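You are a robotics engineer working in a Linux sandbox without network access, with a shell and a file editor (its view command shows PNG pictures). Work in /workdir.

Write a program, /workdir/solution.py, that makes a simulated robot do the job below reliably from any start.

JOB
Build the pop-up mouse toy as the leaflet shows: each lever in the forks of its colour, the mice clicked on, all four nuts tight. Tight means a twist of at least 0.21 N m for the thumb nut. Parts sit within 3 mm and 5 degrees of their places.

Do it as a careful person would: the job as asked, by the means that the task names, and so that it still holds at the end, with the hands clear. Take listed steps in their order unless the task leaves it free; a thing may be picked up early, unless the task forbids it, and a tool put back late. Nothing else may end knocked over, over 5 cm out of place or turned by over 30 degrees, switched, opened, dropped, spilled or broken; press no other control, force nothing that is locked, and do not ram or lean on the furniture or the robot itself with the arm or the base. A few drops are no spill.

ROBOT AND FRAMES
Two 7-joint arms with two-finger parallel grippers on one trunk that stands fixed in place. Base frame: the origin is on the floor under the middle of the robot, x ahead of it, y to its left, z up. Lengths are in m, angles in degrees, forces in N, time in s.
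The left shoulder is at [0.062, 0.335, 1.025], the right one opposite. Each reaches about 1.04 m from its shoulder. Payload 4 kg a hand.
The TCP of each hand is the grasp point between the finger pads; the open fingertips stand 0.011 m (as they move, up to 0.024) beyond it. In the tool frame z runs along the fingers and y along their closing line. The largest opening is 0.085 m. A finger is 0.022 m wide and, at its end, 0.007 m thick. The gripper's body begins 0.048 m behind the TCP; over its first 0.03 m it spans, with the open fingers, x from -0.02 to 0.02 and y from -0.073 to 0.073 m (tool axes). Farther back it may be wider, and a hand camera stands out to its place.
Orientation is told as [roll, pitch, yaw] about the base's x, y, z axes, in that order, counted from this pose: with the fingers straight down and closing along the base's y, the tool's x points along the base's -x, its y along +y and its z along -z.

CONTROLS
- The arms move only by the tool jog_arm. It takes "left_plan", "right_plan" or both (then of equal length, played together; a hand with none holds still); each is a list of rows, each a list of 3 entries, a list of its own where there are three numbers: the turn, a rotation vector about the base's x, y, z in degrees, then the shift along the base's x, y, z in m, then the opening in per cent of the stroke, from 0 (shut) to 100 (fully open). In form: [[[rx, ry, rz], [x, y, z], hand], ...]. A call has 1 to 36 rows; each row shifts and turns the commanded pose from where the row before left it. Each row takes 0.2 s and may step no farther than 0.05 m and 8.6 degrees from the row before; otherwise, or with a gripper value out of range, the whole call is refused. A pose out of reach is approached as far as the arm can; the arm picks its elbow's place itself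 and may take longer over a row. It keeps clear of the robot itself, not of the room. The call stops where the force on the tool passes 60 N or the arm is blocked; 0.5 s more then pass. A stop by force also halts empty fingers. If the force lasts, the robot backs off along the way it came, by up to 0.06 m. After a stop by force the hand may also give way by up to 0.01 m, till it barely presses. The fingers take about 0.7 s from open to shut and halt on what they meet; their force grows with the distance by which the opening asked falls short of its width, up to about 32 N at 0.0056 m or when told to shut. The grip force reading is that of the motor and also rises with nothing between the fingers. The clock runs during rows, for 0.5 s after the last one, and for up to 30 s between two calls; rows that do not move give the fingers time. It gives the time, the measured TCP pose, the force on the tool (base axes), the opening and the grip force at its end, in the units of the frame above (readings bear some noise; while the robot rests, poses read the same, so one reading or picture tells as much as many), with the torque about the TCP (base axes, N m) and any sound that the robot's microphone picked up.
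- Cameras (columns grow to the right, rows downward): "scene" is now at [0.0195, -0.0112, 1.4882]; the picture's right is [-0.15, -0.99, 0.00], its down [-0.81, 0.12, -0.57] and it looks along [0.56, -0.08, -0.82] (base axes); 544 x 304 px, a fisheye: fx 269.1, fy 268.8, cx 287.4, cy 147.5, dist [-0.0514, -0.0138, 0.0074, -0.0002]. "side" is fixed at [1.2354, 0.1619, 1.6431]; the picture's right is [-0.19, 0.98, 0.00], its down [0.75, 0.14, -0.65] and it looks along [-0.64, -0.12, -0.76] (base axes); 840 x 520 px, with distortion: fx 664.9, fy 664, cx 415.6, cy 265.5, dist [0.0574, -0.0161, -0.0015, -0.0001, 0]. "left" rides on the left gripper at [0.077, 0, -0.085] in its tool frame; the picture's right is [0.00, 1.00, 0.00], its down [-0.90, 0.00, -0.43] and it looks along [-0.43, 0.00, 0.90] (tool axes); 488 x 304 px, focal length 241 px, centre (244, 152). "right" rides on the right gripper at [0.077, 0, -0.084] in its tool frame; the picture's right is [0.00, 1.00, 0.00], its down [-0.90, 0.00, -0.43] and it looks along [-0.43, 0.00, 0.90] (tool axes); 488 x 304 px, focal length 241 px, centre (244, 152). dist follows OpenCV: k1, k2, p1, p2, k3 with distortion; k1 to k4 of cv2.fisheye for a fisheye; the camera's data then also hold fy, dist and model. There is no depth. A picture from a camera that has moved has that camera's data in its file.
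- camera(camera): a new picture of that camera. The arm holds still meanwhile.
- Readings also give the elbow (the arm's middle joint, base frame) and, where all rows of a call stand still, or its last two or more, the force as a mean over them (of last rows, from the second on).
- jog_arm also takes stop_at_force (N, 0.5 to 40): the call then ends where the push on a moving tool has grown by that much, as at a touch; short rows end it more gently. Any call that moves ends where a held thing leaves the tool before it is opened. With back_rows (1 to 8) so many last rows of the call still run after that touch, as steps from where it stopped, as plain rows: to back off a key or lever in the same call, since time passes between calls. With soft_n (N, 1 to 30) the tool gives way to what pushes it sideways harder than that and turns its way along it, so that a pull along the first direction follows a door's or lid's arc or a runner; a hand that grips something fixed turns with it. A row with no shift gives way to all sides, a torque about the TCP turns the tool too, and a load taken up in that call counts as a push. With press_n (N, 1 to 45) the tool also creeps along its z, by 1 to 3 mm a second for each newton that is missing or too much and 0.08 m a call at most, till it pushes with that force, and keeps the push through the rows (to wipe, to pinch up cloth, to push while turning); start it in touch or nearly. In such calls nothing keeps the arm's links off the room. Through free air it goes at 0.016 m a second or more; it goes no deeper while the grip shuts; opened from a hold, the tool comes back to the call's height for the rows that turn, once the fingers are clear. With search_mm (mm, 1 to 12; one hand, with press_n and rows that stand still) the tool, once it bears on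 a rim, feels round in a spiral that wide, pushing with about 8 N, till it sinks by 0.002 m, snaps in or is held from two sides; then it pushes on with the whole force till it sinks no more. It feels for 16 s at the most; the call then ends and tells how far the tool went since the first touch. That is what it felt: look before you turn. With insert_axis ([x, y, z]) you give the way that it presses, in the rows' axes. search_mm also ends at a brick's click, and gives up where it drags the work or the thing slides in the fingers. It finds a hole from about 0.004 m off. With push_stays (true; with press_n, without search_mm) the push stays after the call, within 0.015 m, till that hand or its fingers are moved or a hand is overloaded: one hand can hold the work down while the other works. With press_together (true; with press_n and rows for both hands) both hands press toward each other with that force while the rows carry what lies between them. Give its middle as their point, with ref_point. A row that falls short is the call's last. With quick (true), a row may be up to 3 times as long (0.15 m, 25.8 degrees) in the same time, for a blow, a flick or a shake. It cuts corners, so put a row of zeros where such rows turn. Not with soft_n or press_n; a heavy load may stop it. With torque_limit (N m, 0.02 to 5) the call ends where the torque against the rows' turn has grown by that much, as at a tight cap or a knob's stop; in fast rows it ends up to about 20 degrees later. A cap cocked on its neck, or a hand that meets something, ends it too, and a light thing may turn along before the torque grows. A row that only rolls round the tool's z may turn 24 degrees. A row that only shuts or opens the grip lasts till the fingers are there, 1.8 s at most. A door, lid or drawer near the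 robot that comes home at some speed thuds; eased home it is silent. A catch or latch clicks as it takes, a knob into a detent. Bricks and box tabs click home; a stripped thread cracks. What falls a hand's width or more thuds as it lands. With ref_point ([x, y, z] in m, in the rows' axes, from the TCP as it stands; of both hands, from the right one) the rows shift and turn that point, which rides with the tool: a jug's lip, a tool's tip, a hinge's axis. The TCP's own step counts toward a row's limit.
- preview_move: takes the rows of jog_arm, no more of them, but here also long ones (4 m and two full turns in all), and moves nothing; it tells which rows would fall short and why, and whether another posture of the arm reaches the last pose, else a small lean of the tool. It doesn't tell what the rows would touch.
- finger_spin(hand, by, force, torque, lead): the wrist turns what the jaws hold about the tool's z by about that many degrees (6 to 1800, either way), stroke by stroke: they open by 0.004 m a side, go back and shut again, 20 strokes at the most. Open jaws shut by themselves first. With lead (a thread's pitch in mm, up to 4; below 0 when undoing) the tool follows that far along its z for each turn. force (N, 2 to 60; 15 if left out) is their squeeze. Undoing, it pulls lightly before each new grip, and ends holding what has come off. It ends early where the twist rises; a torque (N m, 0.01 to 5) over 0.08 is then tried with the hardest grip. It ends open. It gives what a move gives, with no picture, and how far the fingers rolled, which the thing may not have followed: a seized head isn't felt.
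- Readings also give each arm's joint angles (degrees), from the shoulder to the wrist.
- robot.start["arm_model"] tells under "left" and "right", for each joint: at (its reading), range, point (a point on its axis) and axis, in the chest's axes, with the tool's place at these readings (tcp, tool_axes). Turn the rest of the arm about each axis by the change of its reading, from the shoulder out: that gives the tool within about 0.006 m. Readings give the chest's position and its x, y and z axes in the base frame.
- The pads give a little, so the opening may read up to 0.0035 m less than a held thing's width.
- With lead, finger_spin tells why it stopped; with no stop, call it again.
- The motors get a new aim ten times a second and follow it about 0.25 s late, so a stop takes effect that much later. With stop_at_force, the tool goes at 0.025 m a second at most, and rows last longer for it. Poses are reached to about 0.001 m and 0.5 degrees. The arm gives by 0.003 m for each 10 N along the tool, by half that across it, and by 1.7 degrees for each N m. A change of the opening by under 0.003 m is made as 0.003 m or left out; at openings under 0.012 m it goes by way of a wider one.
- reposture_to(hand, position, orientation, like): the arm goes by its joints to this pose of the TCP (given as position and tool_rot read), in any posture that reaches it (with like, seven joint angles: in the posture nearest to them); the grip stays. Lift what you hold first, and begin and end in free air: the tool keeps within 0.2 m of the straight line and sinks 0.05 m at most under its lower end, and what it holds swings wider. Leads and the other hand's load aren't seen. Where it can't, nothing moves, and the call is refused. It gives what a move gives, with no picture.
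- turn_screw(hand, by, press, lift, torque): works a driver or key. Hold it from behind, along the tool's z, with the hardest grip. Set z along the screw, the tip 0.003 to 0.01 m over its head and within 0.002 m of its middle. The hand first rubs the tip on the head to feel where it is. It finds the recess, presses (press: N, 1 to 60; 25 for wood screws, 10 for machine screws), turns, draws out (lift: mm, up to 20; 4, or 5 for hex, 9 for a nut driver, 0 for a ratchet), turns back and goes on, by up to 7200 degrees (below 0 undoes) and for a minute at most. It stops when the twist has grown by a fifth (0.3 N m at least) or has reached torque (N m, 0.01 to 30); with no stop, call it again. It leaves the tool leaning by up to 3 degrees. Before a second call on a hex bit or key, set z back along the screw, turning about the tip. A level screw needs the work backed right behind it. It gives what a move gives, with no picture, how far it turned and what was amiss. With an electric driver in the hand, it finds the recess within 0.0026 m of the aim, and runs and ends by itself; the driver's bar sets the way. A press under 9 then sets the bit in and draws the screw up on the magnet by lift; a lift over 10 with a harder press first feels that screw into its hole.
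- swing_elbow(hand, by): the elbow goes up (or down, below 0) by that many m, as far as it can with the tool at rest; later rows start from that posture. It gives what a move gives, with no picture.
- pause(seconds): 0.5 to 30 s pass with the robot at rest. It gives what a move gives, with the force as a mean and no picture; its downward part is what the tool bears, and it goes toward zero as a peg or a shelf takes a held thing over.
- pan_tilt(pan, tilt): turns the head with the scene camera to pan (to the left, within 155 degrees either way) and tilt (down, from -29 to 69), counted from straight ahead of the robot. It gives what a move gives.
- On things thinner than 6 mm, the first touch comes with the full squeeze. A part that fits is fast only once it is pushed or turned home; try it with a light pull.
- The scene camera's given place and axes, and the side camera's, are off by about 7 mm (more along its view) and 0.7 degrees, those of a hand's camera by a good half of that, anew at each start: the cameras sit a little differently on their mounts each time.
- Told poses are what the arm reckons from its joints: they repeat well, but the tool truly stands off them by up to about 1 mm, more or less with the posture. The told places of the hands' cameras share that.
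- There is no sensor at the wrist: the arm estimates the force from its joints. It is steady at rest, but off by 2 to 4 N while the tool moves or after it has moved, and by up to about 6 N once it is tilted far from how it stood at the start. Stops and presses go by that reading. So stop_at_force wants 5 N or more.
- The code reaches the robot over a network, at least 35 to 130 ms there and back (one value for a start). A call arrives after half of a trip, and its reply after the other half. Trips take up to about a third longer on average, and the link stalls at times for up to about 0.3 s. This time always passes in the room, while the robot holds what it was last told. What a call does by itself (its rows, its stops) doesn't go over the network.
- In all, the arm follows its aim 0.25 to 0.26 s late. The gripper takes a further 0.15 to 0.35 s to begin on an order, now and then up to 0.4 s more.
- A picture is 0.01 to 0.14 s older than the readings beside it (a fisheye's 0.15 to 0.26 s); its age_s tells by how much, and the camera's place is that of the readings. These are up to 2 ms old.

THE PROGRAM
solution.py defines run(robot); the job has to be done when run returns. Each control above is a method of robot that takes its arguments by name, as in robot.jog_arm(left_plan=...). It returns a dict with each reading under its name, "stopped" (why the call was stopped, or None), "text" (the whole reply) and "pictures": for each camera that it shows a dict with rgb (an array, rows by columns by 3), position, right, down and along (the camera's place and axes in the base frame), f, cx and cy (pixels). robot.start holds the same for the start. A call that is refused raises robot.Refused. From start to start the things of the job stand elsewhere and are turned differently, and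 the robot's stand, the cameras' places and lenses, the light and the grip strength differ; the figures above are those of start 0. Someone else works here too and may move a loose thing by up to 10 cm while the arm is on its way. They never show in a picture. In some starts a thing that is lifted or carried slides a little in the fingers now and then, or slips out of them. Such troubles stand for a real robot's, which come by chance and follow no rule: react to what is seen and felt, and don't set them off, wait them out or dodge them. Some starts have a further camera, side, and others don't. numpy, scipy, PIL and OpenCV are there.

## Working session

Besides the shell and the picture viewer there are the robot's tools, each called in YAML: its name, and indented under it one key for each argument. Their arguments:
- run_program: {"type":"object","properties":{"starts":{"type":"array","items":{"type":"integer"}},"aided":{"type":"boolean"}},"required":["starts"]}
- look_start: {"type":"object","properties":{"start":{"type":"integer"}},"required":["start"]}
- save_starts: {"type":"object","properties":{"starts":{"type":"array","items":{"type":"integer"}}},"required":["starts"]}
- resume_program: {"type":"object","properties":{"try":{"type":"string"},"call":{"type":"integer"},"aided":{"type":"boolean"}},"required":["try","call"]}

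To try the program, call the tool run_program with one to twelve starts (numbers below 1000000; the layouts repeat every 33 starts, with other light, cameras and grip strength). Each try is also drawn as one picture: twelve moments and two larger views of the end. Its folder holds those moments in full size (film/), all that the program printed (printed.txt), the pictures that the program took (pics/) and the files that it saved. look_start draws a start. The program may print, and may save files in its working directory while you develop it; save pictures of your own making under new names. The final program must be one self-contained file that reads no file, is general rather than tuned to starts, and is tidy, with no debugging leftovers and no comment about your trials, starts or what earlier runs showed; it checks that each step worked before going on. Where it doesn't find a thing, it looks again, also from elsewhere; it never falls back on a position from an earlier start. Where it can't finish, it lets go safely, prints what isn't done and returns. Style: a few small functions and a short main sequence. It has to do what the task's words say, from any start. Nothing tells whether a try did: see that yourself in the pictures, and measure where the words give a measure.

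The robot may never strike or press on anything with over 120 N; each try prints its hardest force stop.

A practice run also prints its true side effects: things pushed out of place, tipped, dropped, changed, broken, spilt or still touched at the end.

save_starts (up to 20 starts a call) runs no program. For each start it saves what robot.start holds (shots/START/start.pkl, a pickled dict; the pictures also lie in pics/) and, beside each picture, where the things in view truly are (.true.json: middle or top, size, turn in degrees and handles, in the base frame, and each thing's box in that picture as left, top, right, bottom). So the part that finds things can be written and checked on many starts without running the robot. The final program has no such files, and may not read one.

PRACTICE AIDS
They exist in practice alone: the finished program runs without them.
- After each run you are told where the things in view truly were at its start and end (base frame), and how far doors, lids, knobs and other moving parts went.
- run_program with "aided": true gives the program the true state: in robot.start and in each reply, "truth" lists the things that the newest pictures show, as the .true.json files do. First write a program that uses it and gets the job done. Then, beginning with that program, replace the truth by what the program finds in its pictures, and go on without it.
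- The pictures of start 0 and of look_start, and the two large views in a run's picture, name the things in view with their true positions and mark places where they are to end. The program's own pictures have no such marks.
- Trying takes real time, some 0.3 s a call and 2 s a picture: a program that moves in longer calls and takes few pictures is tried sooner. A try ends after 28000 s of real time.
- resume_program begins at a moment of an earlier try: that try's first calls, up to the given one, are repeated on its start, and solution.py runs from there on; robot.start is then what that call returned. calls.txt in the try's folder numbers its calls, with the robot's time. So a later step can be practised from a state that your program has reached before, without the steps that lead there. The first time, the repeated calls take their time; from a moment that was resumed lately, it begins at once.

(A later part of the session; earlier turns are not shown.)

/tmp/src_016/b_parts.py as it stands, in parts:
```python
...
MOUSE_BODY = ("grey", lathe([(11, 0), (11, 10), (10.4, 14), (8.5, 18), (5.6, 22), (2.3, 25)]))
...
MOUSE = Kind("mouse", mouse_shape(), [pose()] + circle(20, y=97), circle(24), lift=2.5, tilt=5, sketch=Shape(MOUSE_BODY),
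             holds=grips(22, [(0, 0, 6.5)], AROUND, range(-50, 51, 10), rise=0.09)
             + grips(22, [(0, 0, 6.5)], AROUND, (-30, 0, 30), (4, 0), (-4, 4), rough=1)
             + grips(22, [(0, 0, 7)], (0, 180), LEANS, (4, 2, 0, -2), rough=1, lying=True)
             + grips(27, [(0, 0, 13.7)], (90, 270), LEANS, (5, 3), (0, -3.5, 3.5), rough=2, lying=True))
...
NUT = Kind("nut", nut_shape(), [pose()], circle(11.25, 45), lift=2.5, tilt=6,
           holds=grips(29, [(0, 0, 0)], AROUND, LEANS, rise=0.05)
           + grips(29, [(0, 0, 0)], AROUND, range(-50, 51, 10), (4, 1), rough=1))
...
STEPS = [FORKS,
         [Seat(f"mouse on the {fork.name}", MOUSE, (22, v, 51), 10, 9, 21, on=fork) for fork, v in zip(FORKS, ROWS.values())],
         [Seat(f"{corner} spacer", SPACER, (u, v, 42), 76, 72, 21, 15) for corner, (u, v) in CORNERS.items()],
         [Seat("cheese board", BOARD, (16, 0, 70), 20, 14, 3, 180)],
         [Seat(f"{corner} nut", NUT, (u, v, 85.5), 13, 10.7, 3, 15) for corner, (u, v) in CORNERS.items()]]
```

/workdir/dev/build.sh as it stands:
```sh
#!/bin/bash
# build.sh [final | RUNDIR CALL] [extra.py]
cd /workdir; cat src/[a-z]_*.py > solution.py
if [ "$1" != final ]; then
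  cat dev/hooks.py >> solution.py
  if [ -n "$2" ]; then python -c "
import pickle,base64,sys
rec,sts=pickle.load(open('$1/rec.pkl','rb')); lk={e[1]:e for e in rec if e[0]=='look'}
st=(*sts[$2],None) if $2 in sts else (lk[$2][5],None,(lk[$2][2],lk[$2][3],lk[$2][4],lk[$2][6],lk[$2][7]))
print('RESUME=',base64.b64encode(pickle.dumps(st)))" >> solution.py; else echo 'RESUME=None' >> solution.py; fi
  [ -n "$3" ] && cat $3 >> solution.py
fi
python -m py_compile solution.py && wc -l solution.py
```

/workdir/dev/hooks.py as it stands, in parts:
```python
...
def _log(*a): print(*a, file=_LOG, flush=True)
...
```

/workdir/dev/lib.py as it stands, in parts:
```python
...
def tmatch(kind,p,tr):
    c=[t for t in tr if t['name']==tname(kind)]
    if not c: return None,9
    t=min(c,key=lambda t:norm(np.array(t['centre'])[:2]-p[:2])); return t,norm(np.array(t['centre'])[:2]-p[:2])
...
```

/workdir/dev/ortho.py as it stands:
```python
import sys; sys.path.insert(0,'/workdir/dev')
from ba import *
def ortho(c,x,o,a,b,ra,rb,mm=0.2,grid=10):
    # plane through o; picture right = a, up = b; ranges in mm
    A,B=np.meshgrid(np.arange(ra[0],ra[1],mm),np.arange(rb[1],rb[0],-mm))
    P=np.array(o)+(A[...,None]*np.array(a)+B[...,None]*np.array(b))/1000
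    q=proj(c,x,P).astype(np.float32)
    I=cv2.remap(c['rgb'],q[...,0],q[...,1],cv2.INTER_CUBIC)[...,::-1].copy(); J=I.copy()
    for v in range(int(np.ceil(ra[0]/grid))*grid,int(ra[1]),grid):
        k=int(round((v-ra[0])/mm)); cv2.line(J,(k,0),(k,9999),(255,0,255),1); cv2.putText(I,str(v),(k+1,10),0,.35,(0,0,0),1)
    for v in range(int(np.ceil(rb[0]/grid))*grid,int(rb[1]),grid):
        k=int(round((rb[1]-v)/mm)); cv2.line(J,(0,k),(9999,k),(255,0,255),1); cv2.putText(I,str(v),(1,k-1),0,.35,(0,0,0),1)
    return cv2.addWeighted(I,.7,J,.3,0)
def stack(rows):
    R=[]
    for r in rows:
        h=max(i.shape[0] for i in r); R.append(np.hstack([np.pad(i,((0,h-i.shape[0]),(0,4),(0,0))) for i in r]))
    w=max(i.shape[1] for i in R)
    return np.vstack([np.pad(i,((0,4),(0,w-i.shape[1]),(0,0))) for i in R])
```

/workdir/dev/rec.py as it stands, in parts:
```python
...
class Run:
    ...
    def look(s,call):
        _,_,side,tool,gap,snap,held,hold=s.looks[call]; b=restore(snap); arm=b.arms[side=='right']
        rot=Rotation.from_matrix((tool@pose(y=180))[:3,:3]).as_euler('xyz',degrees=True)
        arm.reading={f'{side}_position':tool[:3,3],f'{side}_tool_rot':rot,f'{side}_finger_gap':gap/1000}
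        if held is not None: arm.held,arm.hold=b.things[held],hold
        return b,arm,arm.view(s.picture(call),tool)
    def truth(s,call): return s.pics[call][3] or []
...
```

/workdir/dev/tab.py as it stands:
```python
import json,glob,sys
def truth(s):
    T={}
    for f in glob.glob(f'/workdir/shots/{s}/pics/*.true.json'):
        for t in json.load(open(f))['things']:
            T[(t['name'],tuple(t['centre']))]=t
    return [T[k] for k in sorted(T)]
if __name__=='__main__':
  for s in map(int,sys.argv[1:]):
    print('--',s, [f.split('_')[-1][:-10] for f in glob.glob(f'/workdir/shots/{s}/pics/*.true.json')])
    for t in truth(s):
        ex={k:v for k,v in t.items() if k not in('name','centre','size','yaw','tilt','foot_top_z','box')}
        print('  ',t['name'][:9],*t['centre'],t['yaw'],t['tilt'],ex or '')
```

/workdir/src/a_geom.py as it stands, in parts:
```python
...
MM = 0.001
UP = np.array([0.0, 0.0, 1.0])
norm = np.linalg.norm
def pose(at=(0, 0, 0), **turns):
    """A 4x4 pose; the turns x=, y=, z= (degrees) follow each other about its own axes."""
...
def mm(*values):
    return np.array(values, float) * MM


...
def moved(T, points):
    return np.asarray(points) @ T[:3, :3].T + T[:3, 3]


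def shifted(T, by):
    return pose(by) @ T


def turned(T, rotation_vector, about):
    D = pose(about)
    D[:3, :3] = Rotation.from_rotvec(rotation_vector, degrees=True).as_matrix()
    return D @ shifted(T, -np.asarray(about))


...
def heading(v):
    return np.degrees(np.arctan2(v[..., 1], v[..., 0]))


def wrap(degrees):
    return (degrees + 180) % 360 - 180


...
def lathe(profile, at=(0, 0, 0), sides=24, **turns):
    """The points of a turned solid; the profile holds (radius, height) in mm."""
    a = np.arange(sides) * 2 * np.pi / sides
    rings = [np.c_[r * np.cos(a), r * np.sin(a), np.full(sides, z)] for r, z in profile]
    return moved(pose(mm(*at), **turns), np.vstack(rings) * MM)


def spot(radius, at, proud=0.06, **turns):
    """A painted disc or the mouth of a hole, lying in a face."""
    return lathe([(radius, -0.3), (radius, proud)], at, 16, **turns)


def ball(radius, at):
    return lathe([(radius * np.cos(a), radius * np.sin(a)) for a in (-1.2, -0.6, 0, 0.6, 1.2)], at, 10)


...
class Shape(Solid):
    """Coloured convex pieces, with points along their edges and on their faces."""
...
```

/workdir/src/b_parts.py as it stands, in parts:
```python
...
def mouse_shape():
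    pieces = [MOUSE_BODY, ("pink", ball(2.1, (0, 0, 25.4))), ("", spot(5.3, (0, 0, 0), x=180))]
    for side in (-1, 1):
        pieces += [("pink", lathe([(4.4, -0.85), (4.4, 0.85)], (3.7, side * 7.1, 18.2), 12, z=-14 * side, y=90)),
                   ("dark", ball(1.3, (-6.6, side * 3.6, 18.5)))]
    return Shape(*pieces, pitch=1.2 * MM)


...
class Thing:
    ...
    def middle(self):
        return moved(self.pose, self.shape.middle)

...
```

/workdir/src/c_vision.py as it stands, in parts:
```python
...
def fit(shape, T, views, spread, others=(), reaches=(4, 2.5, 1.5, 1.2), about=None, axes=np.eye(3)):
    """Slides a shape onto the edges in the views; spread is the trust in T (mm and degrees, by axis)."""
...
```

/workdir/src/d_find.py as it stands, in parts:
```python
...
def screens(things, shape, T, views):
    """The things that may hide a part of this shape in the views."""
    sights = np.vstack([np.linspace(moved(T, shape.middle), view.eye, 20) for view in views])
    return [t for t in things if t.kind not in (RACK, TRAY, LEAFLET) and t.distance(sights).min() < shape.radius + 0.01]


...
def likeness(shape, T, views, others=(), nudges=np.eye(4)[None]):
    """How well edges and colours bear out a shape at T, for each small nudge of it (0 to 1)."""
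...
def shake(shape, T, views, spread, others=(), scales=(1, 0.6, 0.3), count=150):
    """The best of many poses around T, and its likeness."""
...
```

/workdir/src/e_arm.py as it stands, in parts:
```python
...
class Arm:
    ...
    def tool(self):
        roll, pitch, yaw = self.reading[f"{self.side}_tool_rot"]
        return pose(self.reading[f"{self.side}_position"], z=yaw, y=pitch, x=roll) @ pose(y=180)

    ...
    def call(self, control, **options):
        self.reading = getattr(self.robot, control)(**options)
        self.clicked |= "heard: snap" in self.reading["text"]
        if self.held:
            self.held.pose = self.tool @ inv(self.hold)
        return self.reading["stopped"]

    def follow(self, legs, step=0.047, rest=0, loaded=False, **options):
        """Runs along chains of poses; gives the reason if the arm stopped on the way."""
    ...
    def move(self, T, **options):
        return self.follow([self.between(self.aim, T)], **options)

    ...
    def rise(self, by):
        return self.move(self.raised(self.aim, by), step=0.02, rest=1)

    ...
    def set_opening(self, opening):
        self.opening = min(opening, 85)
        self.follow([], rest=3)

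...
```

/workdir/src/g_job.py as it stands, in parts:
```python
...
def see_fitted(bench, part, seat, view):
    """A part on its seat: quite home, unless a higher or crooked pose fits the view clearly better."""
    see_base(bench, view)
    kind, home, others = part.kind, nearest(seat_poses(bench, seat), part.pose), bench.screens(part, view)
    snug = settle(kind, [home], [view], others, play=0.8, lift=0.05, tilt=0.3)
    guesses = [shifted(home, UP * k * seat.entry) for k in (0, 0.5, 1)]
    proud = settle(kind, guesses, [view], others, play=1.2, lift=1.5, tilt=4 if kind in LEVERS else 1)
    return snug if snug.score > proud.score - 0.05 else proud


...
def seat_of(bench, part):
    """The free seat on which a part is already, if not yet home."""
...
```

View /tmp/o.png

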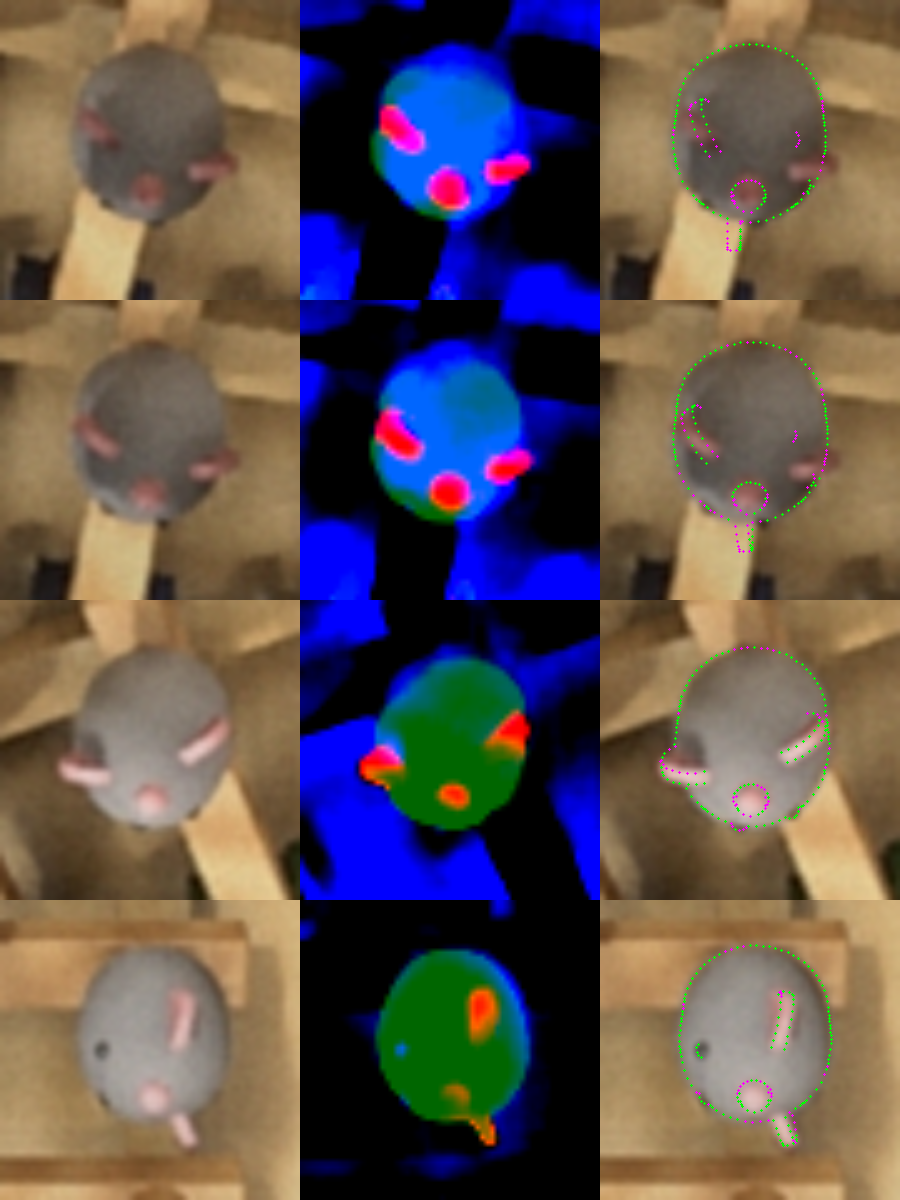

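```bash
cd /workdir/dev && export OMP_NUM_THREADS=1 OPENBLAS_NUM_THREADS=1 && cat > s6.py <<'E'
# margin of the true yaw of upright mice
from rec import *
import lib
def variant(eye):
    pieces = [MOUSE_BODY, ("pink", ball(2.1, (0, 0, 25.4))), ("", spot(5.3, (0, 0, 0), x=180))]
    for side in (-1, 1):
        pieces += [("pink", lathe([(4.4, -0.85), (4.4, 0.85)], (3.7, side * 7.1, 18.2), 12, z=-14 * side, y=90)),(eye, ball(1.3, (-6.6, side * 3.6, 18.5)))]
    return Shape(*pieces, pitch=1.2 * MM)
SH=[variant('dark'),variant('')]; M=[]
for run in sys.argv[1:]:
    r=Run(run)
    for c in sorted(r.looks):
        if r.looks[c][6] is not None: continue
        b,arm,v=r.look(c); tr=r.truth(c)
        part=min(b.loose,key=lambda p:norm(p.middle-moved(arm.tool,mm(0,0,20))+UP*.05),default=None)
        if part is None or part.kind is not MOUSE or norm((part.middle-arm.tool[:3,3])[:2])>.06: continue
        t,d=tmatch(MOUSE,part.middle,tr)
        if d>.01 or t['tilt']>5: continue
        T=pose(np.array(t['centre'])-UP*MOUSE.shape.middle[2],z=t['yaw']+90); others=b.screens(part,v); o=[]
        for sh in SH:
            S=[]
            for a in range(0,360,20):
                P=fit(sh,shake(sh,T@pose(z=a),[v],np.array([1.5,1.5,1,2,2,6]),others)[1],[v],(3,3,2,4,4,10),others,(2.5,1.5,1.5,1.2)); S.append((likeness(sh,P,[v],others)[0],abs(wrap(heading(P[:3,0])-t['yaw']-90))))
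            good=max([s for s,a in S if a<8],default=0); o+=[good,good-max(s for s,a in S if a>20)]
        M.append(o)
        if min(o[1],o[3])<.04: print(run[-3:],c,np.array(o)*100,flush=True)
M=np.array(M); print(len(M),'mean',M.mean(0)*100,'min',M.min(0)*100)
E
(python s6.py 017_start137 017_start132 016_start133 016_start135 015_start101 > /tmp/a.txt &  python s6.py 017_start134 016_start134 016_start136 013_start104 011_start104 011_start101 > /tmp/b.txt; wait); cat /tmp/a.txt /tmp/b.txt
```

```text
137 198 [56.39  3.38 60.77  2.84]
137 244 [57.29  0.15 58.88  3.37]
137 246 [55.95  0.25 58.65  3.94]
137 255 [58.52  1.9  59.92  5.35]
41 mean [67.49  8.78 69.45  7.67] min [55.95  0.15 58.65  2.84]
134 243 [62.25  3.56 64.56  5.85]
134 254 [62.32  3.89 63.7   5.62]
136 450 [57.7   5.62 62.79  3.16]
136 461 [65.1   7.76 68.92  3.51]
101 147 [64.01  3.19 66.17  5.43]
51 mean [68.98 10.08 70.87  7.82] min [57.7   3.19 62.79  3.16]
```

```bash
cd /workdir/dev && export OMP_NUM_THREADS=1 OPENBLAS_NUM_THREADS=1 && python - <<'E'
p='/workdir/src/b_parts.py'; s=open(p).read()
s=s.replace('''("dark", ball(1.3, (-6.6''','''("", ball(1.3, (-6.6''')
open(p,'w').write(s)
p='/workdir/src/g_job.py'; s=open(p).read()
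s=s.replace("play=0.8, lift=0.05, tilt=0.3)","play=0.8, lift=0.05, tilt=1.5 if kind is MOUSE else 0.3)")
open(p,'w').write(s)
E
(python s2.py part 017_start137 017_start132 016_start135 > /tmp/a.txt &  python s2.py part 017_start134 016_start136 016_start133 > /tmp/b.txt; wait); cat /tmp/a.txt /tmp/b.txt; for f in q7 q8 q9 r1 r3; do echo "## $f"; head -c 900 $f.py; done
```

```text
137 195 mouse/seat tilt 2 [-0.63 -0.55 -0.27 -0.61 -0.06] before [-0.44 -0.49 -0.97  5.18 -1.78] [0.81 0.06 6.03]
137 198 mouse/seat tilt 3 [-1.06  0.28  0.18 -0.96  1.04] before [-0.56 -0.54 -0.08 -0.63 -0.03] [1.12 0.13 6.67]
137 244 mouse/seat tilt 3 [-0.96 -0.29 -0.21  0.44 -0.3 ] before [-1.16 -0.6   0.01  5.07 -2.89] [0.94 0.11 5.58]
137 246 mouse/seat tilt 3 [-1.43 -0.29 -0.15 -2.2  -0.44] before [-0.97 -0.3  -0.25  0.05 -0.64] [1.15 0.09 7.97]
137 463 nut the nut is not where it was None
132 227 mouse the mouse is not where it was None
132 301 mouse/seat tilt 1 [-0.46  0.03 -0.65 -0.72  0.3 ] before [-0.    0.   -2.71 -6.52 -0.14] [ 0.73 -0.06  6.03]
132 303 mouse/seat tilt 0 [-0.71  0.03 -0.92 -0.73 -0.78] before [-0.58 -0.05 -1.01 -0.73  0.23] [ 0.91 -0.11  5.84]
135 180 mouse/seat tilt 1 [-0.71 -0.39 -0.71  0.06  0.74] before [-0.7   1.09 -7.36  6.21  0.57] [ 1.3  -0.05  6.29]
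135 182 mouse/seat tilt 0 [-0.97 -0.32 -0.48 -0.04  0.27] before [-0.73 -0.37 -0.69  0.09  0.8 ] [1.27 0.03 6.31]
135 316 mouse tilt 92 [-1.19 -0.21  0.82  0.   -4.53] before [-0.12 -0.64 -0.56  0.   -3.99] 
lever 12 rms [0.41 0.31 0.92 0.25 0.58] max [0.83 0.84 1.66 0.69 1.53]
lever/seat 12 rms [0.49 0.28 0.53 0.25 0.26] max [0.88 0.49 1.12 0.38 0.43]
mouse 32 rms [0.84 0.72 0.53 0.46 1.39] max [1.83 1.37 1.09 1.41 4.53]
mouse/seat 19 rms [0.83 0.59 0.55 0.67 0.65] max [1.43 1.35 1.07 2.2  1.23]
spacer 8 rms [0.67 0.57 0.06 0.   0.19] max [1.03 1.24 0.07 0.   0.4 ]
spacer/seat 10 rms [0.63 0.84 0.38 0.   0.87] max [1.1  1.92 0.79 0.   1.35]
board 2 rms [0.83 0.97 0.73 0.   0.59] max [1.17 1.33 0.86 0.   0.82]
board/seat 2 rms [0.82 0.99 0.56 0.   0.67] max [1.07 1.22 0.64 0.   0.86]
nut 8 rms [0.93 0.54 0.62 0.   0.06] max [1.65 1.04 0.63 0.   0.08]
nut/seat 4 rms [0.93 0.41 0.56 0.   0.43] max [1.78 0.56 0.77 0.   0.52]
134 116 mouse tilt 103 [ 0.31 -2.07  0.19  0.    0.27] before [ 1.22 -2.29  5.97  0.    2.78] 
134 120 mouse tilt 103 [ 0.14 -2.27  0.21  0.   -0.37] before [ 0.12 -2.21  2.9   0.    1.32] 
134 243 mouse/seat tilt 1 [-0.24 -0.77 -0.68 -0.56 -0.17] before [-0.85 -0.2  -0.65 -4.83 -0.47] [1.23 0.13 4.74]
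134 245 mouse/seat tilt 1 [-0.36 -1.01 -0.73 -0.49  0.13] before [-0.31 -0.81 -0.84 -0.61 -0.32] [ 1.37 -0.13  4.83]
134 512 mouse tilt 127 [-8.33 -2.06 -0.52  0.   -0.32] before [ -19.    -10.      3.71    0.   -127.  ] 
134 520 mouse tilt 113 [  0.64   0.09  -0.29   0.   -14.45] before [  2.63   0.14   0.19   0.   -25.98] 
134 566 mouse tilt 122 [ 0.96  1.36 -0.54  0.   -5.27] before [ 0.4   3.5  -0.3   0.   -3.55] 
134 576 mouse tilt 125 [ 0.34  2.63 -0.56  0.   -0.61] before [ -1.    3.    3.2   0.  -46. ] 
134 587 mouse tilt 89 [-0.57  0.08  0.04  0.    4.49] before [ -5.   -14.     2.71   0.   -85.  ] 
134 624 mouse/seat tilt 0 [ 0.66  1.21 -1.16  0.3   0.41] before [ 0.49  0.7  -4.19  5.49  0.39] [0.29 0.02 4.89]
134 626 mouse/seat tilt 1 [-0.18  1.27 -1.14  0.9   1.14] before [ 0.52  1.   -0.71  0.3   0.34] [ 0.51 -0.06  4.43]
134 696 mouse/seat tilt 1 [-0.26  1.1  -0.37 -0.09  0.69] before [ 0.05 -0.23 -4.71  4.16  0.4 ] [0.99 0.09 4.4 ]
134 698 mouse/seat tilt 1 [-0.83  1.21 -0.24 -0.53  0.87] before [-0.23  1.08 -0.33 -0.04  0.5 ] [ 1.1  -0.02  4.89]
134 874 nut the nut is not where it was None
134 995 nut the nut is not where it was None
136 103 lever/seat tilt 1 [-2.    0.    0.27 -0.74  0.55] before [-1.8  -1.07 -0.   -0.41  0.61] [0.79 0.08 0.56]
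136 138 mouse/seat tilt 3 [-2.92 -0.91 -0.75 -3.3  -0.93] before [-0.64 -1.17 -3.1   7.03 -2.98] [ 1.08 -0.07 10.17]
136 140 mouse/seat tilt 4 [-2.63 -0.78 -0.27 -0.52  0.47] before [-1.39 -0.65  1.35 -0.84  1.47] [1.28 0.05 8.11]
136 149 mouse/seat tilt 1 [-2.21 -0.91 -0.4  -1.44  0.18] before [-1.05 -1.01  1.55 -0.4  -0.22] [0.8  0.13 1.81]
136 151 mouse tilt 99 [-0.32 -0.53  0.3   0.   -3.54] before [-0.7   0.84  2.69  0.   -2.92] 
136 199 mouse/seat tilt 3 [-0.67 -0.22 -1.51  0.71 -0.59] before [ 0.27  1.12 -3.83  6.7  -3.45] [ 0.33 -0.04  6.85]
136 202 mouse/seat tilt 2 [-2.58 -1.36 -0.29  0.49 -1.9 ] before [-0.68  0.17 -0.41  0.57 -0.11] [0.5  0.12 6.46]
136 211 mouse/seat tilt 1 [-2.06 -1.58 -0.3  -0.1  -1.56] before [-0.31 -1.25  1.95  0.6  -2.49] [ 1.61 -0.07  2.02]
136 223 mouse tilt 0 [-2.15 -0.55  0.65 -0.25  0.04] before [  5.     8.     0.71 102.     0.  ] 
136 247 mouse tilt 6 [-3.11 -2.66 -2.26  0.18  1.71] before [ 1.59 -0.91 -8.99 -0.63 -3.43] 
136 249 mouse/seat tilt 4 [-2.64 -1.26 -0.3  -0.56  0.15] before [-1.15 -1.23  2.03  0.34  1.2 ] [ 1.33 -0.06  3.57]
136 258 mouse/seat tilt 2 [-2.92 -0.68 -0.44 -3.73  1.26] before [-0.99 -0.64  1.35 -1.7  -0.5 ] [ 1.01 -0.01  3.27]
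136 361 mouse tilt 4 [-2.28  4.64 -5.86 -0.14  1.42] before [ 7.43  6.92 -8.28  2.4   0.08] 
136 364 mouse/seat tilt 3 [-2.55 -0.49 -0.68 -0.39 -0.49] before [ 0.3   0.89  0.87 -0.33 -0.86] [1.34 0.05 4.05]
136 383 mouse/seat tilt 1 [-1.91 -1.35  0.28 -0.74  0.97] before [ 1.81 -3.28 -5.7  -5.82  1.83] [1.08 0.06 4.72]
136 385 mouse/seat tilt 1 [-1.97 -1.42  0.45 -0.72  1.1 ] before [-1.21 -1.08  1.45 -0.66  1.28] [ 1.2  -0.05  4.69]
136 404 mouse tilt 1 [-3.4  -1.14 -0.77 -1.07 -0.2 ] before [ 2.66 -0.5  -8.13 -5.95 -0.36] 
136 450 mouse/seat tilt 1 [-0.81  1.38  0.08 -0.78 -0.13] before [-1.88  1.61  3.43  1.19  0.3 ] [3.22 0.04 5.66]
136 653 mouse tilt 1 [-0.8  -0.29  2.05 -0.88  0.6 ] before [-1.27  1.45  1.89  0.05  2.14] 
136 678 mouse tilt 109 [-1.2  10.97 -1.8   0.   20.13] before [  5.05  22.77   4.04   0.   -88.05] 
133 46 mouse tilt 87 [-0.97  0.75  0.7   0.   -3.07] before [ 1.34  0.49  1.1   0.   -1.55] 
133 118 green lever the green lever is not where it was None
133 176 lever tilt 1 [0.36 2.65 0.63 0.25 1.16] before [-1. -1.  0.  0.  0.] 
133 222 lever/seat tilt 0 [ 0.1   0.59 -2.01  0.38  0.34] before [-0.34  0.58  0.8   0.26  0.21] [0.92 0.01 0.6 ]
133 274 mouse tilt 87 [-1.63  2.65  0.55  0.    2.06] before [ 0.69  0.09 -0.89  0.   -3.91] 
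133 314 mouse tilt 1 [ 0.02  1.54 -3.56  0.6  -0.02] before [-0.22  0.3  -9.63 29.53 -0.35] 
133 316 mouse/seat tilt 0 [-0.33  0.09 -1.5   0.5  -0.68] before [-0.18  0.61 -1.82  0.32 -0.49] [ 0.27 -0.04 29.1 ]
lever 14 rms [0.87 0.99 0.76 0.44 0.83] max [1.68 2.65 1.54 0.99 1.3 ]
lever/seat 12 rms [0.92 0.47 1.09 0.45 0.56] max [2.   0.94 2.01 0.74 0.84]
mouse 52 rms [1.57 2.01 1.18 0.35 3.86] max [ 8.33 10.97  5.86  1.36 20.13]
mouse/seat 23 rms [1.67 1.09 0.82 1.22 0.83] max [2.92 1.78 1.51 3.73 1.9 ]
spacer 5 rms [0.56 0.65 0.57 0.   0.28] max [0.91 1.03 1.27 0.   0.5 ]
spacer/seat 4 rms [0.19 0.94 0.86 0.   0.67] max [0.3  1.39 1.08 0.   0.79]
board 1 rms [0.29 0.04 0.52 0.   0.27] max [0.29 0.04 0.52 0.   0.27]
board/seat 1 rms [0.17 0.31 0.63 0.   0.48] max [0.17 0.31 0.63 0.   0.48]
nut 5 rms [0.91 0.68 0.62 0.   0.05] max [1.85 0.9  0.63 0.   0.07]
nut/seat 2 rms [0.78 0.45 0.09 0.   0.35] max [1.07 0.47 0.13 0.   0.38]
## q7
from lib import *
for s in map(int,sys.argv[1:]):
    t0=time.time(); V,F=survey_views(s); tr=truth(s%33); M=Map(V,(.34,-.7),(1.02,.7)); known=[]; o=[]
    for kind,n in [(LEAFLET,1),(RACK,1),(TRAY,1),(BASE,1),(BOARD,1),*[(k,1) for k in LEVERS],(NUT,4),(SPACER,4),(MOUSE,4)]:
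        f=M.find(kind,n,known); known+=f
        if kind is LEAFLET and f: f[0].shape=LEAFLET_ROOM
        e=[]
        for th in f:
            t,d=tmatch(kind,th.middle,tr)
            e.append(f"{th.score:.2f}"+('' if not t or (d>.025 and kind is NUT) else (f"!{d*1000:.0f}mm" if d>.004 else '')+(f"!t{tilt(th.pose):.0f}/{t['tilt']}" if min(abs(tilt(th.pose)-t['tilt']),abs(180-tilt(th.pose)-t['tilt']) if kind is SPACER else 99)>5 else '')))
        o.append(kind.name[:3]+' '+' '.join(e)+(' MISSING' if len(f)<n else ''))
    cl=M.clutter(known)
    pickle.dump(([(t.kind.name,t.pose,t.score) for t in known],cl),open(f## q8
# offline: plans for surveyed worlds
from lib import *
KINDS={k.name:k for k in [BASE,*LEVERS,MOUSE,SPACER,BOARD,NUT,RACK,TRAY,LEAFLET]}
class R: start=pickle.load(open('/workdir/shots/0/start.pkl','rb'))
def world(s):
    b=Bench(R); th,cl=pickle.load(open(f'/workdir/dev/world{s}.pkl','rb')); th=[Thing(KINDS[n],T,sc) for n,T,sc in th]
    b.leaflet=[t for t in th if t.kind is LEAFLET]
    for l in b.leaflet: l.shape=LEAFLET_ROOM
    b.trays=[t for t in th if t.kind in(RACK,TRAY)]; b.base=[t for t in th if t.kind is BASE][0]; b.loose=[t for t in th if t.kind not in(RACK,TRAY,BASE,LEAFLET)]; b.clutter=cKDTree(cl)
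    for a in b.arms: a.aim=a.home
    return b
def desc(T): return f"({T[0,3]:.2f},{T[1,3]:.2f} l{angle(T[:3,2],-UP):.0f})"
import lib
def why(b,p):
    kind=p.kind; ob=b.obstacles(p); st=stances(p); tools=np.array([a for a,_ in st])[:,None]@kind.tools; out=[]
    for arm in b.ar## q9
from q8 import *
b=world(107); p=[p for p in b.loose if p.kind.name=='green lever'][0]; a=b.arms[0]
tools=np.array([a_ for a_,_ in stances(p)])[:,None]@p.kind.holds
w=tools[...,:3,3]-a.WRIST*tools[...,:3,2]-a.shoulder
print(norm(w+.04*UP,axis=-1)[0,:18].round(3)); print(a.effort(tools)[0,:18]); print(six(p.pose))
for s in SURV:
    b=world(s); print(s,[six(l.pose).round(0) for l in b.leaflet],[(t['name'],t['centre'],t.get('turn')) for t in truth(s%33) if 'leaf' in t['name'] or 'instr' in t['name']])
print(set(t['name'] for s in range(33) for t in truth(s)))
## r1
from rec import *
def parts(shape,T,view,others=()):
    P,n=view.outline(shape,T,others); g=view.strength(view.project(P),n); e=(g/(g+7)).sum()/(len(g)+5)
    k=shape.faces(moved(inv(T),view.eye)); k=k[view.bare(moved(T,shape.skin[k]),others)]
    o=f'edge {e:.2f}({len(g)})'
    for name in sorted(set(shape.colour[k])-{''}):
        q=view.project(moved(T,shape.skin[k][shape.colour[k]==name])); hsv=np.median(sample(view.hsv,q),0)
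        o+=f' {name} {sample(view.colour(name),q).mean():.2f}({len(q)}) hsv{hsv.round(2)}'
    return o
if __name__=='__main__':
  r=Run('016_start137'); ims=[]
  for c in (209,):
    b,arm,v=r.look(c); p=min([t for t in b.loose if t.kind is MOUSE],key=lambda t:norm(t.middle-arm.tool[:3,3]))
    t,d=tmatch(MOUSE,p.middle,r.truth(c)); print(six(p.pose),t,arm.gains)
    s=settle(MOUSE,[p.pose],[v],b.screens(p,v),lift=1); print(six(s.pose),s.score,parts(s.shape,s.## r3
from rec import *
# see_base from disturbed guesses; see_held scores
rng=np.random.default_rng(1); out=[]
for run in sys.argv[1:]:
  r=Run(run)
  for c in list(r.looks)[::3]:
    tr=[t for t in r.truth(c) if t['name']=='toy base']
    b,arm,v=r.look(c)
    if not tr or norm((arm.tool-b.base.pose)[:2,3])>.13 or tr[0]['tilt']: continue
    t=tr[0]; true=pose(np.r_[t['centre'][:2],TABLE],z=t['yaw']+90); b.set_base(true)
    b.set_base(shifted(turned(true,UP*rng.uniform(-4,4),arm.tool[:3,3]),np.r_[rng.uniform(-3,3,2)*MM,0]))
    o=b.screens(b.base,v); import lib; sc=[]
    try: see_base(b,v); e=norm(b.base.middle[:2]-t['centre'][:2])*1000; s=likeness(BASE.shape,b.base.pose,[v],o)[0]
    except Mishap: e,s=99,0
    out.append((e,s))
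    if e>2.5: print(run,c,round(e,1),round(s,2))
out=np.array(out); print(len(out),np.percentile(out[:,0],[50,90,100]),np.percentile(out[:,1],[0,10,50]))
```

```bash
cd /workdir/dev && export OMP_NUM_THREADS=1 OPENBLAS_NUM_THREADS=1 && (timeout 560 python q7.py 100 101 104 107 110 119 122 123 125 128 129 131 > /tmp/a.txt 2>&1 &  timeout 560 python r4.py 016_start132 016_start133 016_start134 016_start135 016_start136 016_start137 100 101 104 107 110 119  > /tmp/b.txt 2>&1; wait); cat /tmp/a.txt /tmp/b.txt
```

```text
100 lea 0.58|lev 0.77|spa 0.69|bas 0.63|boa 0.89|red 0.76|gre 0.74|blu 0.78|whi 0.71|nut 0.72 0.71 0.67 0.63|spa 0.82 0.79 0.78 0.69|mou 0.72 0.64 0.64 0.60 9254 92s
101 lea 0.68|lev 0.72|spa 0.68|bas 0.69|boa 0.89|red 0.72|gre 0.74|blu 0.77|whi 0.67|nut 0.69 0.66 0.65 0.64|spa 0.79 0.78 0.77 0.74|mou 0.69 0.65 0.64 0.60!t6/0 8429 96s
104 lea 0.68|lev 0.78|spa 0.72|bas 0.72|boa 0.93|red 0.75|gre 0.73|blu 0.78|whi 0.71|nut 0.74 0.74 0.74 0.64|spa 0.80 0.78 0.76 0.76|mou 0.64 0.64 0.62 0.62 7251 84s
107 lea 0.69|lev 0.78|spa 0.69|bas 0.63|boa 0.88|red 0.78|gre 0.72|blu 0.79|whi 0.72|nut 0.71 0.66!t22/27 0.61 0.57|spa 0.75 0.75 0.67 0.66|mou 0.66 0.63 0.62 0.59 9731 99s
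110 lea 0.58|lev 0.74|spa 0.69|bas 0.67|boa 0.92|red 0.75|gre 0.75|blu 0.76|whi 0.71|nut 0.71 0.70 0.69 0.62|spa 0.78 0.78 0.77 0.76|mou 0.59 0.59 0.58 0.58 6636 62s
119 lea 0.69|lev 0.73|spa 0.62|bas 0.64|boa 0.73|red 0.78|gre 0.73|blu 0.77|whi 0.68|nut 0.71 0.65 0.64 0.62|spa 0.75 0.74 0.72 0.71|mou 0.67!t97/103 0.63 0.62 0.61 8454 89s
016_start132 22 20s DRAW-0.045 red(0.76,0.28 l10)c3
016_start133 24 21s DRAW-0.105 gre*(0.69,0.50 l12)c20 mou*(0.54,0.32 l31)c4
016_start134 22 38s gre(0.52,0.52 l15)c2 mou(0.42,0.17 l25)c2 mou(0.39,0.48 l44)c2 mou*(0.62,0.61 l4)c6 nut(0.43,-0.21 l6)c2
016_start135 21 38s gre(0.45,0.43 l9)c2 whi(0.66,0.30 l10)c3 mou*(0.50,0.15 l10)c2 mou*(0.39,0.29 l32)c3
016_start136 22 26s mou*(0.71,0.55 l5)c9
016_start137 23 29s mou*(0.76,0.09 l7)c8
100 24 14s spa(0.54,-0.05 l34)c2 nut(0.56,0.05 l1)c3 DRAW-0.105 gre*(0.69,0.50 l13)c20 mou*(0.54,0.32 l28)c2
101 23 19s gre(0.52,0.53 l15)c2 mou*(0.42,0.18 l4)c6 mou(0.39,0.48 l35)c3 mou*(0.62,0.61 l2)c5 nut(0.54,-0.31 l3)c3
104 23 19s mou*(0.76,0.08 l8)c6
107 24 16s DRAW-0.120 gre*(0.74,0.65 l11)c9
110 22 15s DRAW-0.035 gre(0.69,0.41 l8)c2 blu(0.52,0.16 l14)c3 mou(0.46,0.01 l30)c2 nut(0.44,-0.26 l32)c2 nut(0.54,-0.50 l21)c2
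119 24 21s DRAW-0.040 red(0.76,0.28 l10)c2 whi(0.76,0.35 l10)c2 mou*(0.82,0.04 l38)c5 mou*(0.54,0.32 l26)c3
```

```bash
cd /workdir && grep -n "finger" runs/017_start137/log.txt | cut -c1-600 | tail -12; tail -5 runs/017_start137/log.txt | cut -c1-300; tail -5 runs/017_start137/calls.txt | cut -c1-300; grep "^==" runs/017_start137/log.txt
```

```text
803:  #424 t1070 finger l  {'by': 1800, 'lead': np.float64(1.25), 'torque': 0.3} p[684.5 62.6 856.4] r[-0.8 -0.8 130.4] F[-1.6 0.1 -1.0] M[0.20 -0.28 -0.03] g42.1 q[22 62 -4 38 4 80 25] STOP the twist at the wrist rose to the torque asked for fingers rolled: 559.0 | strokes: 6 | stopped: the twist at the wrist rose to the torque asked for
836:  #440 t1170 finger r  {'by': 1800, 'lead': np.float64(1.25), 'torque': 0.3} p[681.0 -145.4 863.8] r[0.7 2.0 24.8] F[0.2 -0.1 -0.1] M[-0.07 0.00 -0.10] g43.9 q[26 58 27 48 -23 80 -161]  fingers rolled: 890.0 | strokes: 6
838:  #441 t1230 finger r  {'by': 1800, 'lead': np.float64(1.25), 'torque': 0.3} p[681.2 -146.6 862.2] r[0.5 2.1 24.7] F[-0.6 -0.7 0.2] M[0.05 -0.05 -0.13] g43.9 q[26 59 29 48 -25 80 -160]  fingers rolled: 720.0 | strokes: 5
840:  #442 t1291 finger r  {'by': 1800, 'lead': np.float64(1.25), 'torque': 0.3} p[680.9 -147.4 860.6] r[0.4 2.3 24.3] F[-0.4 -1.2 -0.2] M[0.04 -0.11 -0.05] g43.7 q[27 59 30 48 -26 80 -160]  fingers rolled: 720.0 | strokes: 5
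842:  #443 t1313 finger r  {'by': 1800, 'lead': np.float64(1.25), 'torque': 0.3} p[681.0 -147.4 860.6] r[-0.4 -1.7 -162.4] F[-1.9 -1.0 -1.6] M[0.13 -0.20 -0.10] g43.7 q[14 57 -4 48 3 76 -0] STOP the twist at the wrist rose to the torque asked for fingers rolled: 1.0 | strokes: 2 | stopped: the twist at the wrist rose to the torque asked for
875:  #459 t1368 finger l  {'by': 1800, 'lead': np.float64(1.25), 'torque': 0.3} p[617.7 60.5 864.1] r[0.0 -0.7 148.2] F[-0.9 -0.5 0.2] M[0.25 -0.14 -0.10] g0.0 q[22 52 -8 59 7 70 2] STOP the grip shut on nothing fingers rolled: 180.0 | strokes: 2 | stopped: the grip shut on nothing
1132:  #792 t2166 finger l  {'by': 1800, 'lead': np.float64(1.25), 'torque': 0.3} p[614.2 64.5 868.7] r[3.7 5.8 -171.6] F[-0.9 -0.5 -1.2] M[0.22 -0.16 0.02] g15.6 q[-126 -64 -104 71 -66 81 5] STOP the grip shut on nothing fingers rolled: 680.0 | strokes: 5 | stopped: the grip shut on nothing
1154:  #803 t2249 finger l  {'by': 1800, 'lead': np.float64(1.25), 'torque': 0.3} p[618.0 63.5 853.6] r[-0.2 1.5 5.6] F[0.1 -1.2 -1.4] M[0.31 0.11 0.05] g42.1 q[-137 -61 -126 59 -46 81 176]  fingers rolled: 910.0 | strokes: 6
1183:  #818 t2347 finger l  {'by': 1800, 'lead': np.float64(1.25), 'torque': 0.3} p[617.5 63.7 852.5] r[-0.4 -1.6 -147.6] F[0.3 -1.0 -0.9] M[0.24 0.08 -0.08] g43.2 q[-131 -72 -97 58 -71 95 -23] STOP the twist at the wrist rose to the torque asked for fingers rolled: 519.0 | strokes: 7 | stopped: the twist at the wrist rose to the torque asked for
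1216:  #834 t2444 finger r  {'by': 1800, 'lead': np.float64(1.25), 'torque': 0.3} p[609.4 -144.8 861.0] r[1.0 0.0 7.9] F[-0.1 0.0 -0.1] M[-0.15 -0.03 -0.12] g42.1 q[37 50 38 73 -32 68 -169]  fingers rolled: 920.0 | strokes: 6
1218:  #835 t2504 finger r  {'by': 1800, 'lead': np.float64(1.25), 'torque': 0.3} p[608.9 -144.4 859.1] r[0.1 -0.4 7.7] F[0.0 0.5 -1.5] M[-0.15 -0.01 -0.09] g42.1 q[39 50 41 74 -33 67 -168]  fingers rolled: 720.0 | strokes: 5
1220:  #836 t2558 finger r  {'by': 1800, 'lead': np.float64(1.25), 'torque': 0.3} p[608.5 -144.8 859.1] r[-0.7 -0.2 75.7] F[0.1 -0.7 0.0] M[0.09 0.09 -0.12] g42.1 q[32 47 25 74 -20 63 -109] STOP the twist at the wrist rose to the torque asked for fingers rolled: 502.0 | strokes: 5 | stopped: the twist at the wrist rose to the torque asked for
  #843 t2574 repost r   p[399.9 -560.0 1000.2] r[0.0 0.2 154.7] F[-0.5 -0.8 -1.4] M[0.14 0.00 -0.16] g85.3 q[-6 18 38 97 -12 69 22]  
  #844 t2575 jog_ar l 3  p[400.3 559.9 1000.2] r[-0.1 -0.2 -154.7] F[-0.5 -0.4 -0.4] M[0.17 -0.06 0.09] g84.8 q[-167 -43 -90 94 -42 87 54]  
  #845 t2576 jog_ar l 1  p[400.3 559.9 1000.2] r[-0.1 -0.2 -154.7] F[-0.4 -0.5 -0.4] M[0.16 -0.06 0.08] g84.8 q[-167 -43 -90 94 -42 87 54]  
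  #846 t2582 repost l   p[400.0 560.3 999.9] r[0.2 -0.1 -154.9] F[0.8 -0.3 0.4] M[0.23 0.22 0.05] g84.8 q[-39 17 -6 95 2 68 7]  
END t2582 calls 846 pics 225 cpu 1896
842 2566.4 s jog_arm
843 2573.9 s reposture_to
844 2575.1 s jog_arm
845 2575.9 s jog_arm
846 2582.3 s reposture_to
== survey
== make_room (state at call 44, t72)
== red lever (state at call 54, t123)
== green lever (state at call 72, t154)
== blue lever (state at call 89, t186)
== white lever (state at call 106, t215)
== mouse on the red lever (state at call 123, t248)
== mouse on the green lever (state at call 168, t348)
== mouse on the blue lever (state at call 207, t420)
== mouse on the white lever (state at call 255, t517)
== rear left spacer (state at call 295, t596)
== rear right spacer (state at call 325, t664)
== front left spacer (state at call 345, t706)
== front right spacer (state at call 362, t745)
== cheese board (state at call 379, t782)
== rear left nut (state at call 394, t810)
== rear right nut (state at call 428, t1075)
== front left nut (state at call 447, t1317)
== survey
== survey
== survey
== survey
== survey
== survey
== make_room (state at call 727, t1922)
== survey
== make_room (state at call 771, t2023)
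== front left nut (state at call 781, t2080)
== front right nut (state at call 822, t2352)
```

```bash
cd /workdir && cat > dev/quick.py <<'E'
MEASURE = True
_screw, _inspect = screw_home, inspect
def screw_home(bench, arm, seat, T):
    if MEASURE and seat is STEPS[4][0]:
        _screw(bench, arm, seat, T)
        arm.move(shifted(arm.aim, -UP * 0.035), step=0.01, rest=2); arm.set_opening(0); _log('MEASURE'); arm.follow([], rest=3, loaded=True)
        for k in range(10): arm.move(turned(arm.aim, -UP * 1.0, arm.aim[:3, 3]), rest=3, loaded=True)
        arm.move(arm.tool, rest=3, loaded=True); arm.set_opening(41); arm.rise(0.035); _log('MEASURED'); return
    _log('- quick spin'); part = arm.held
    arm.call("finger_spin", hand=arm.side, by=360, lead=1.25); arm.aim = arm.tool; part.fast, arm.held = True, None
    arm.set_opening(arm.width + 12); arm.rise(0.035)
def inspect(bench, arm, part, seat):
    return _inspect(bench, arm, part, seat) or (seat.kind is NUT and seat_of(bench, part) is seat)
E
dev/build.sh "" "" dev/quick.py
```

```text
1683 solution.py
```

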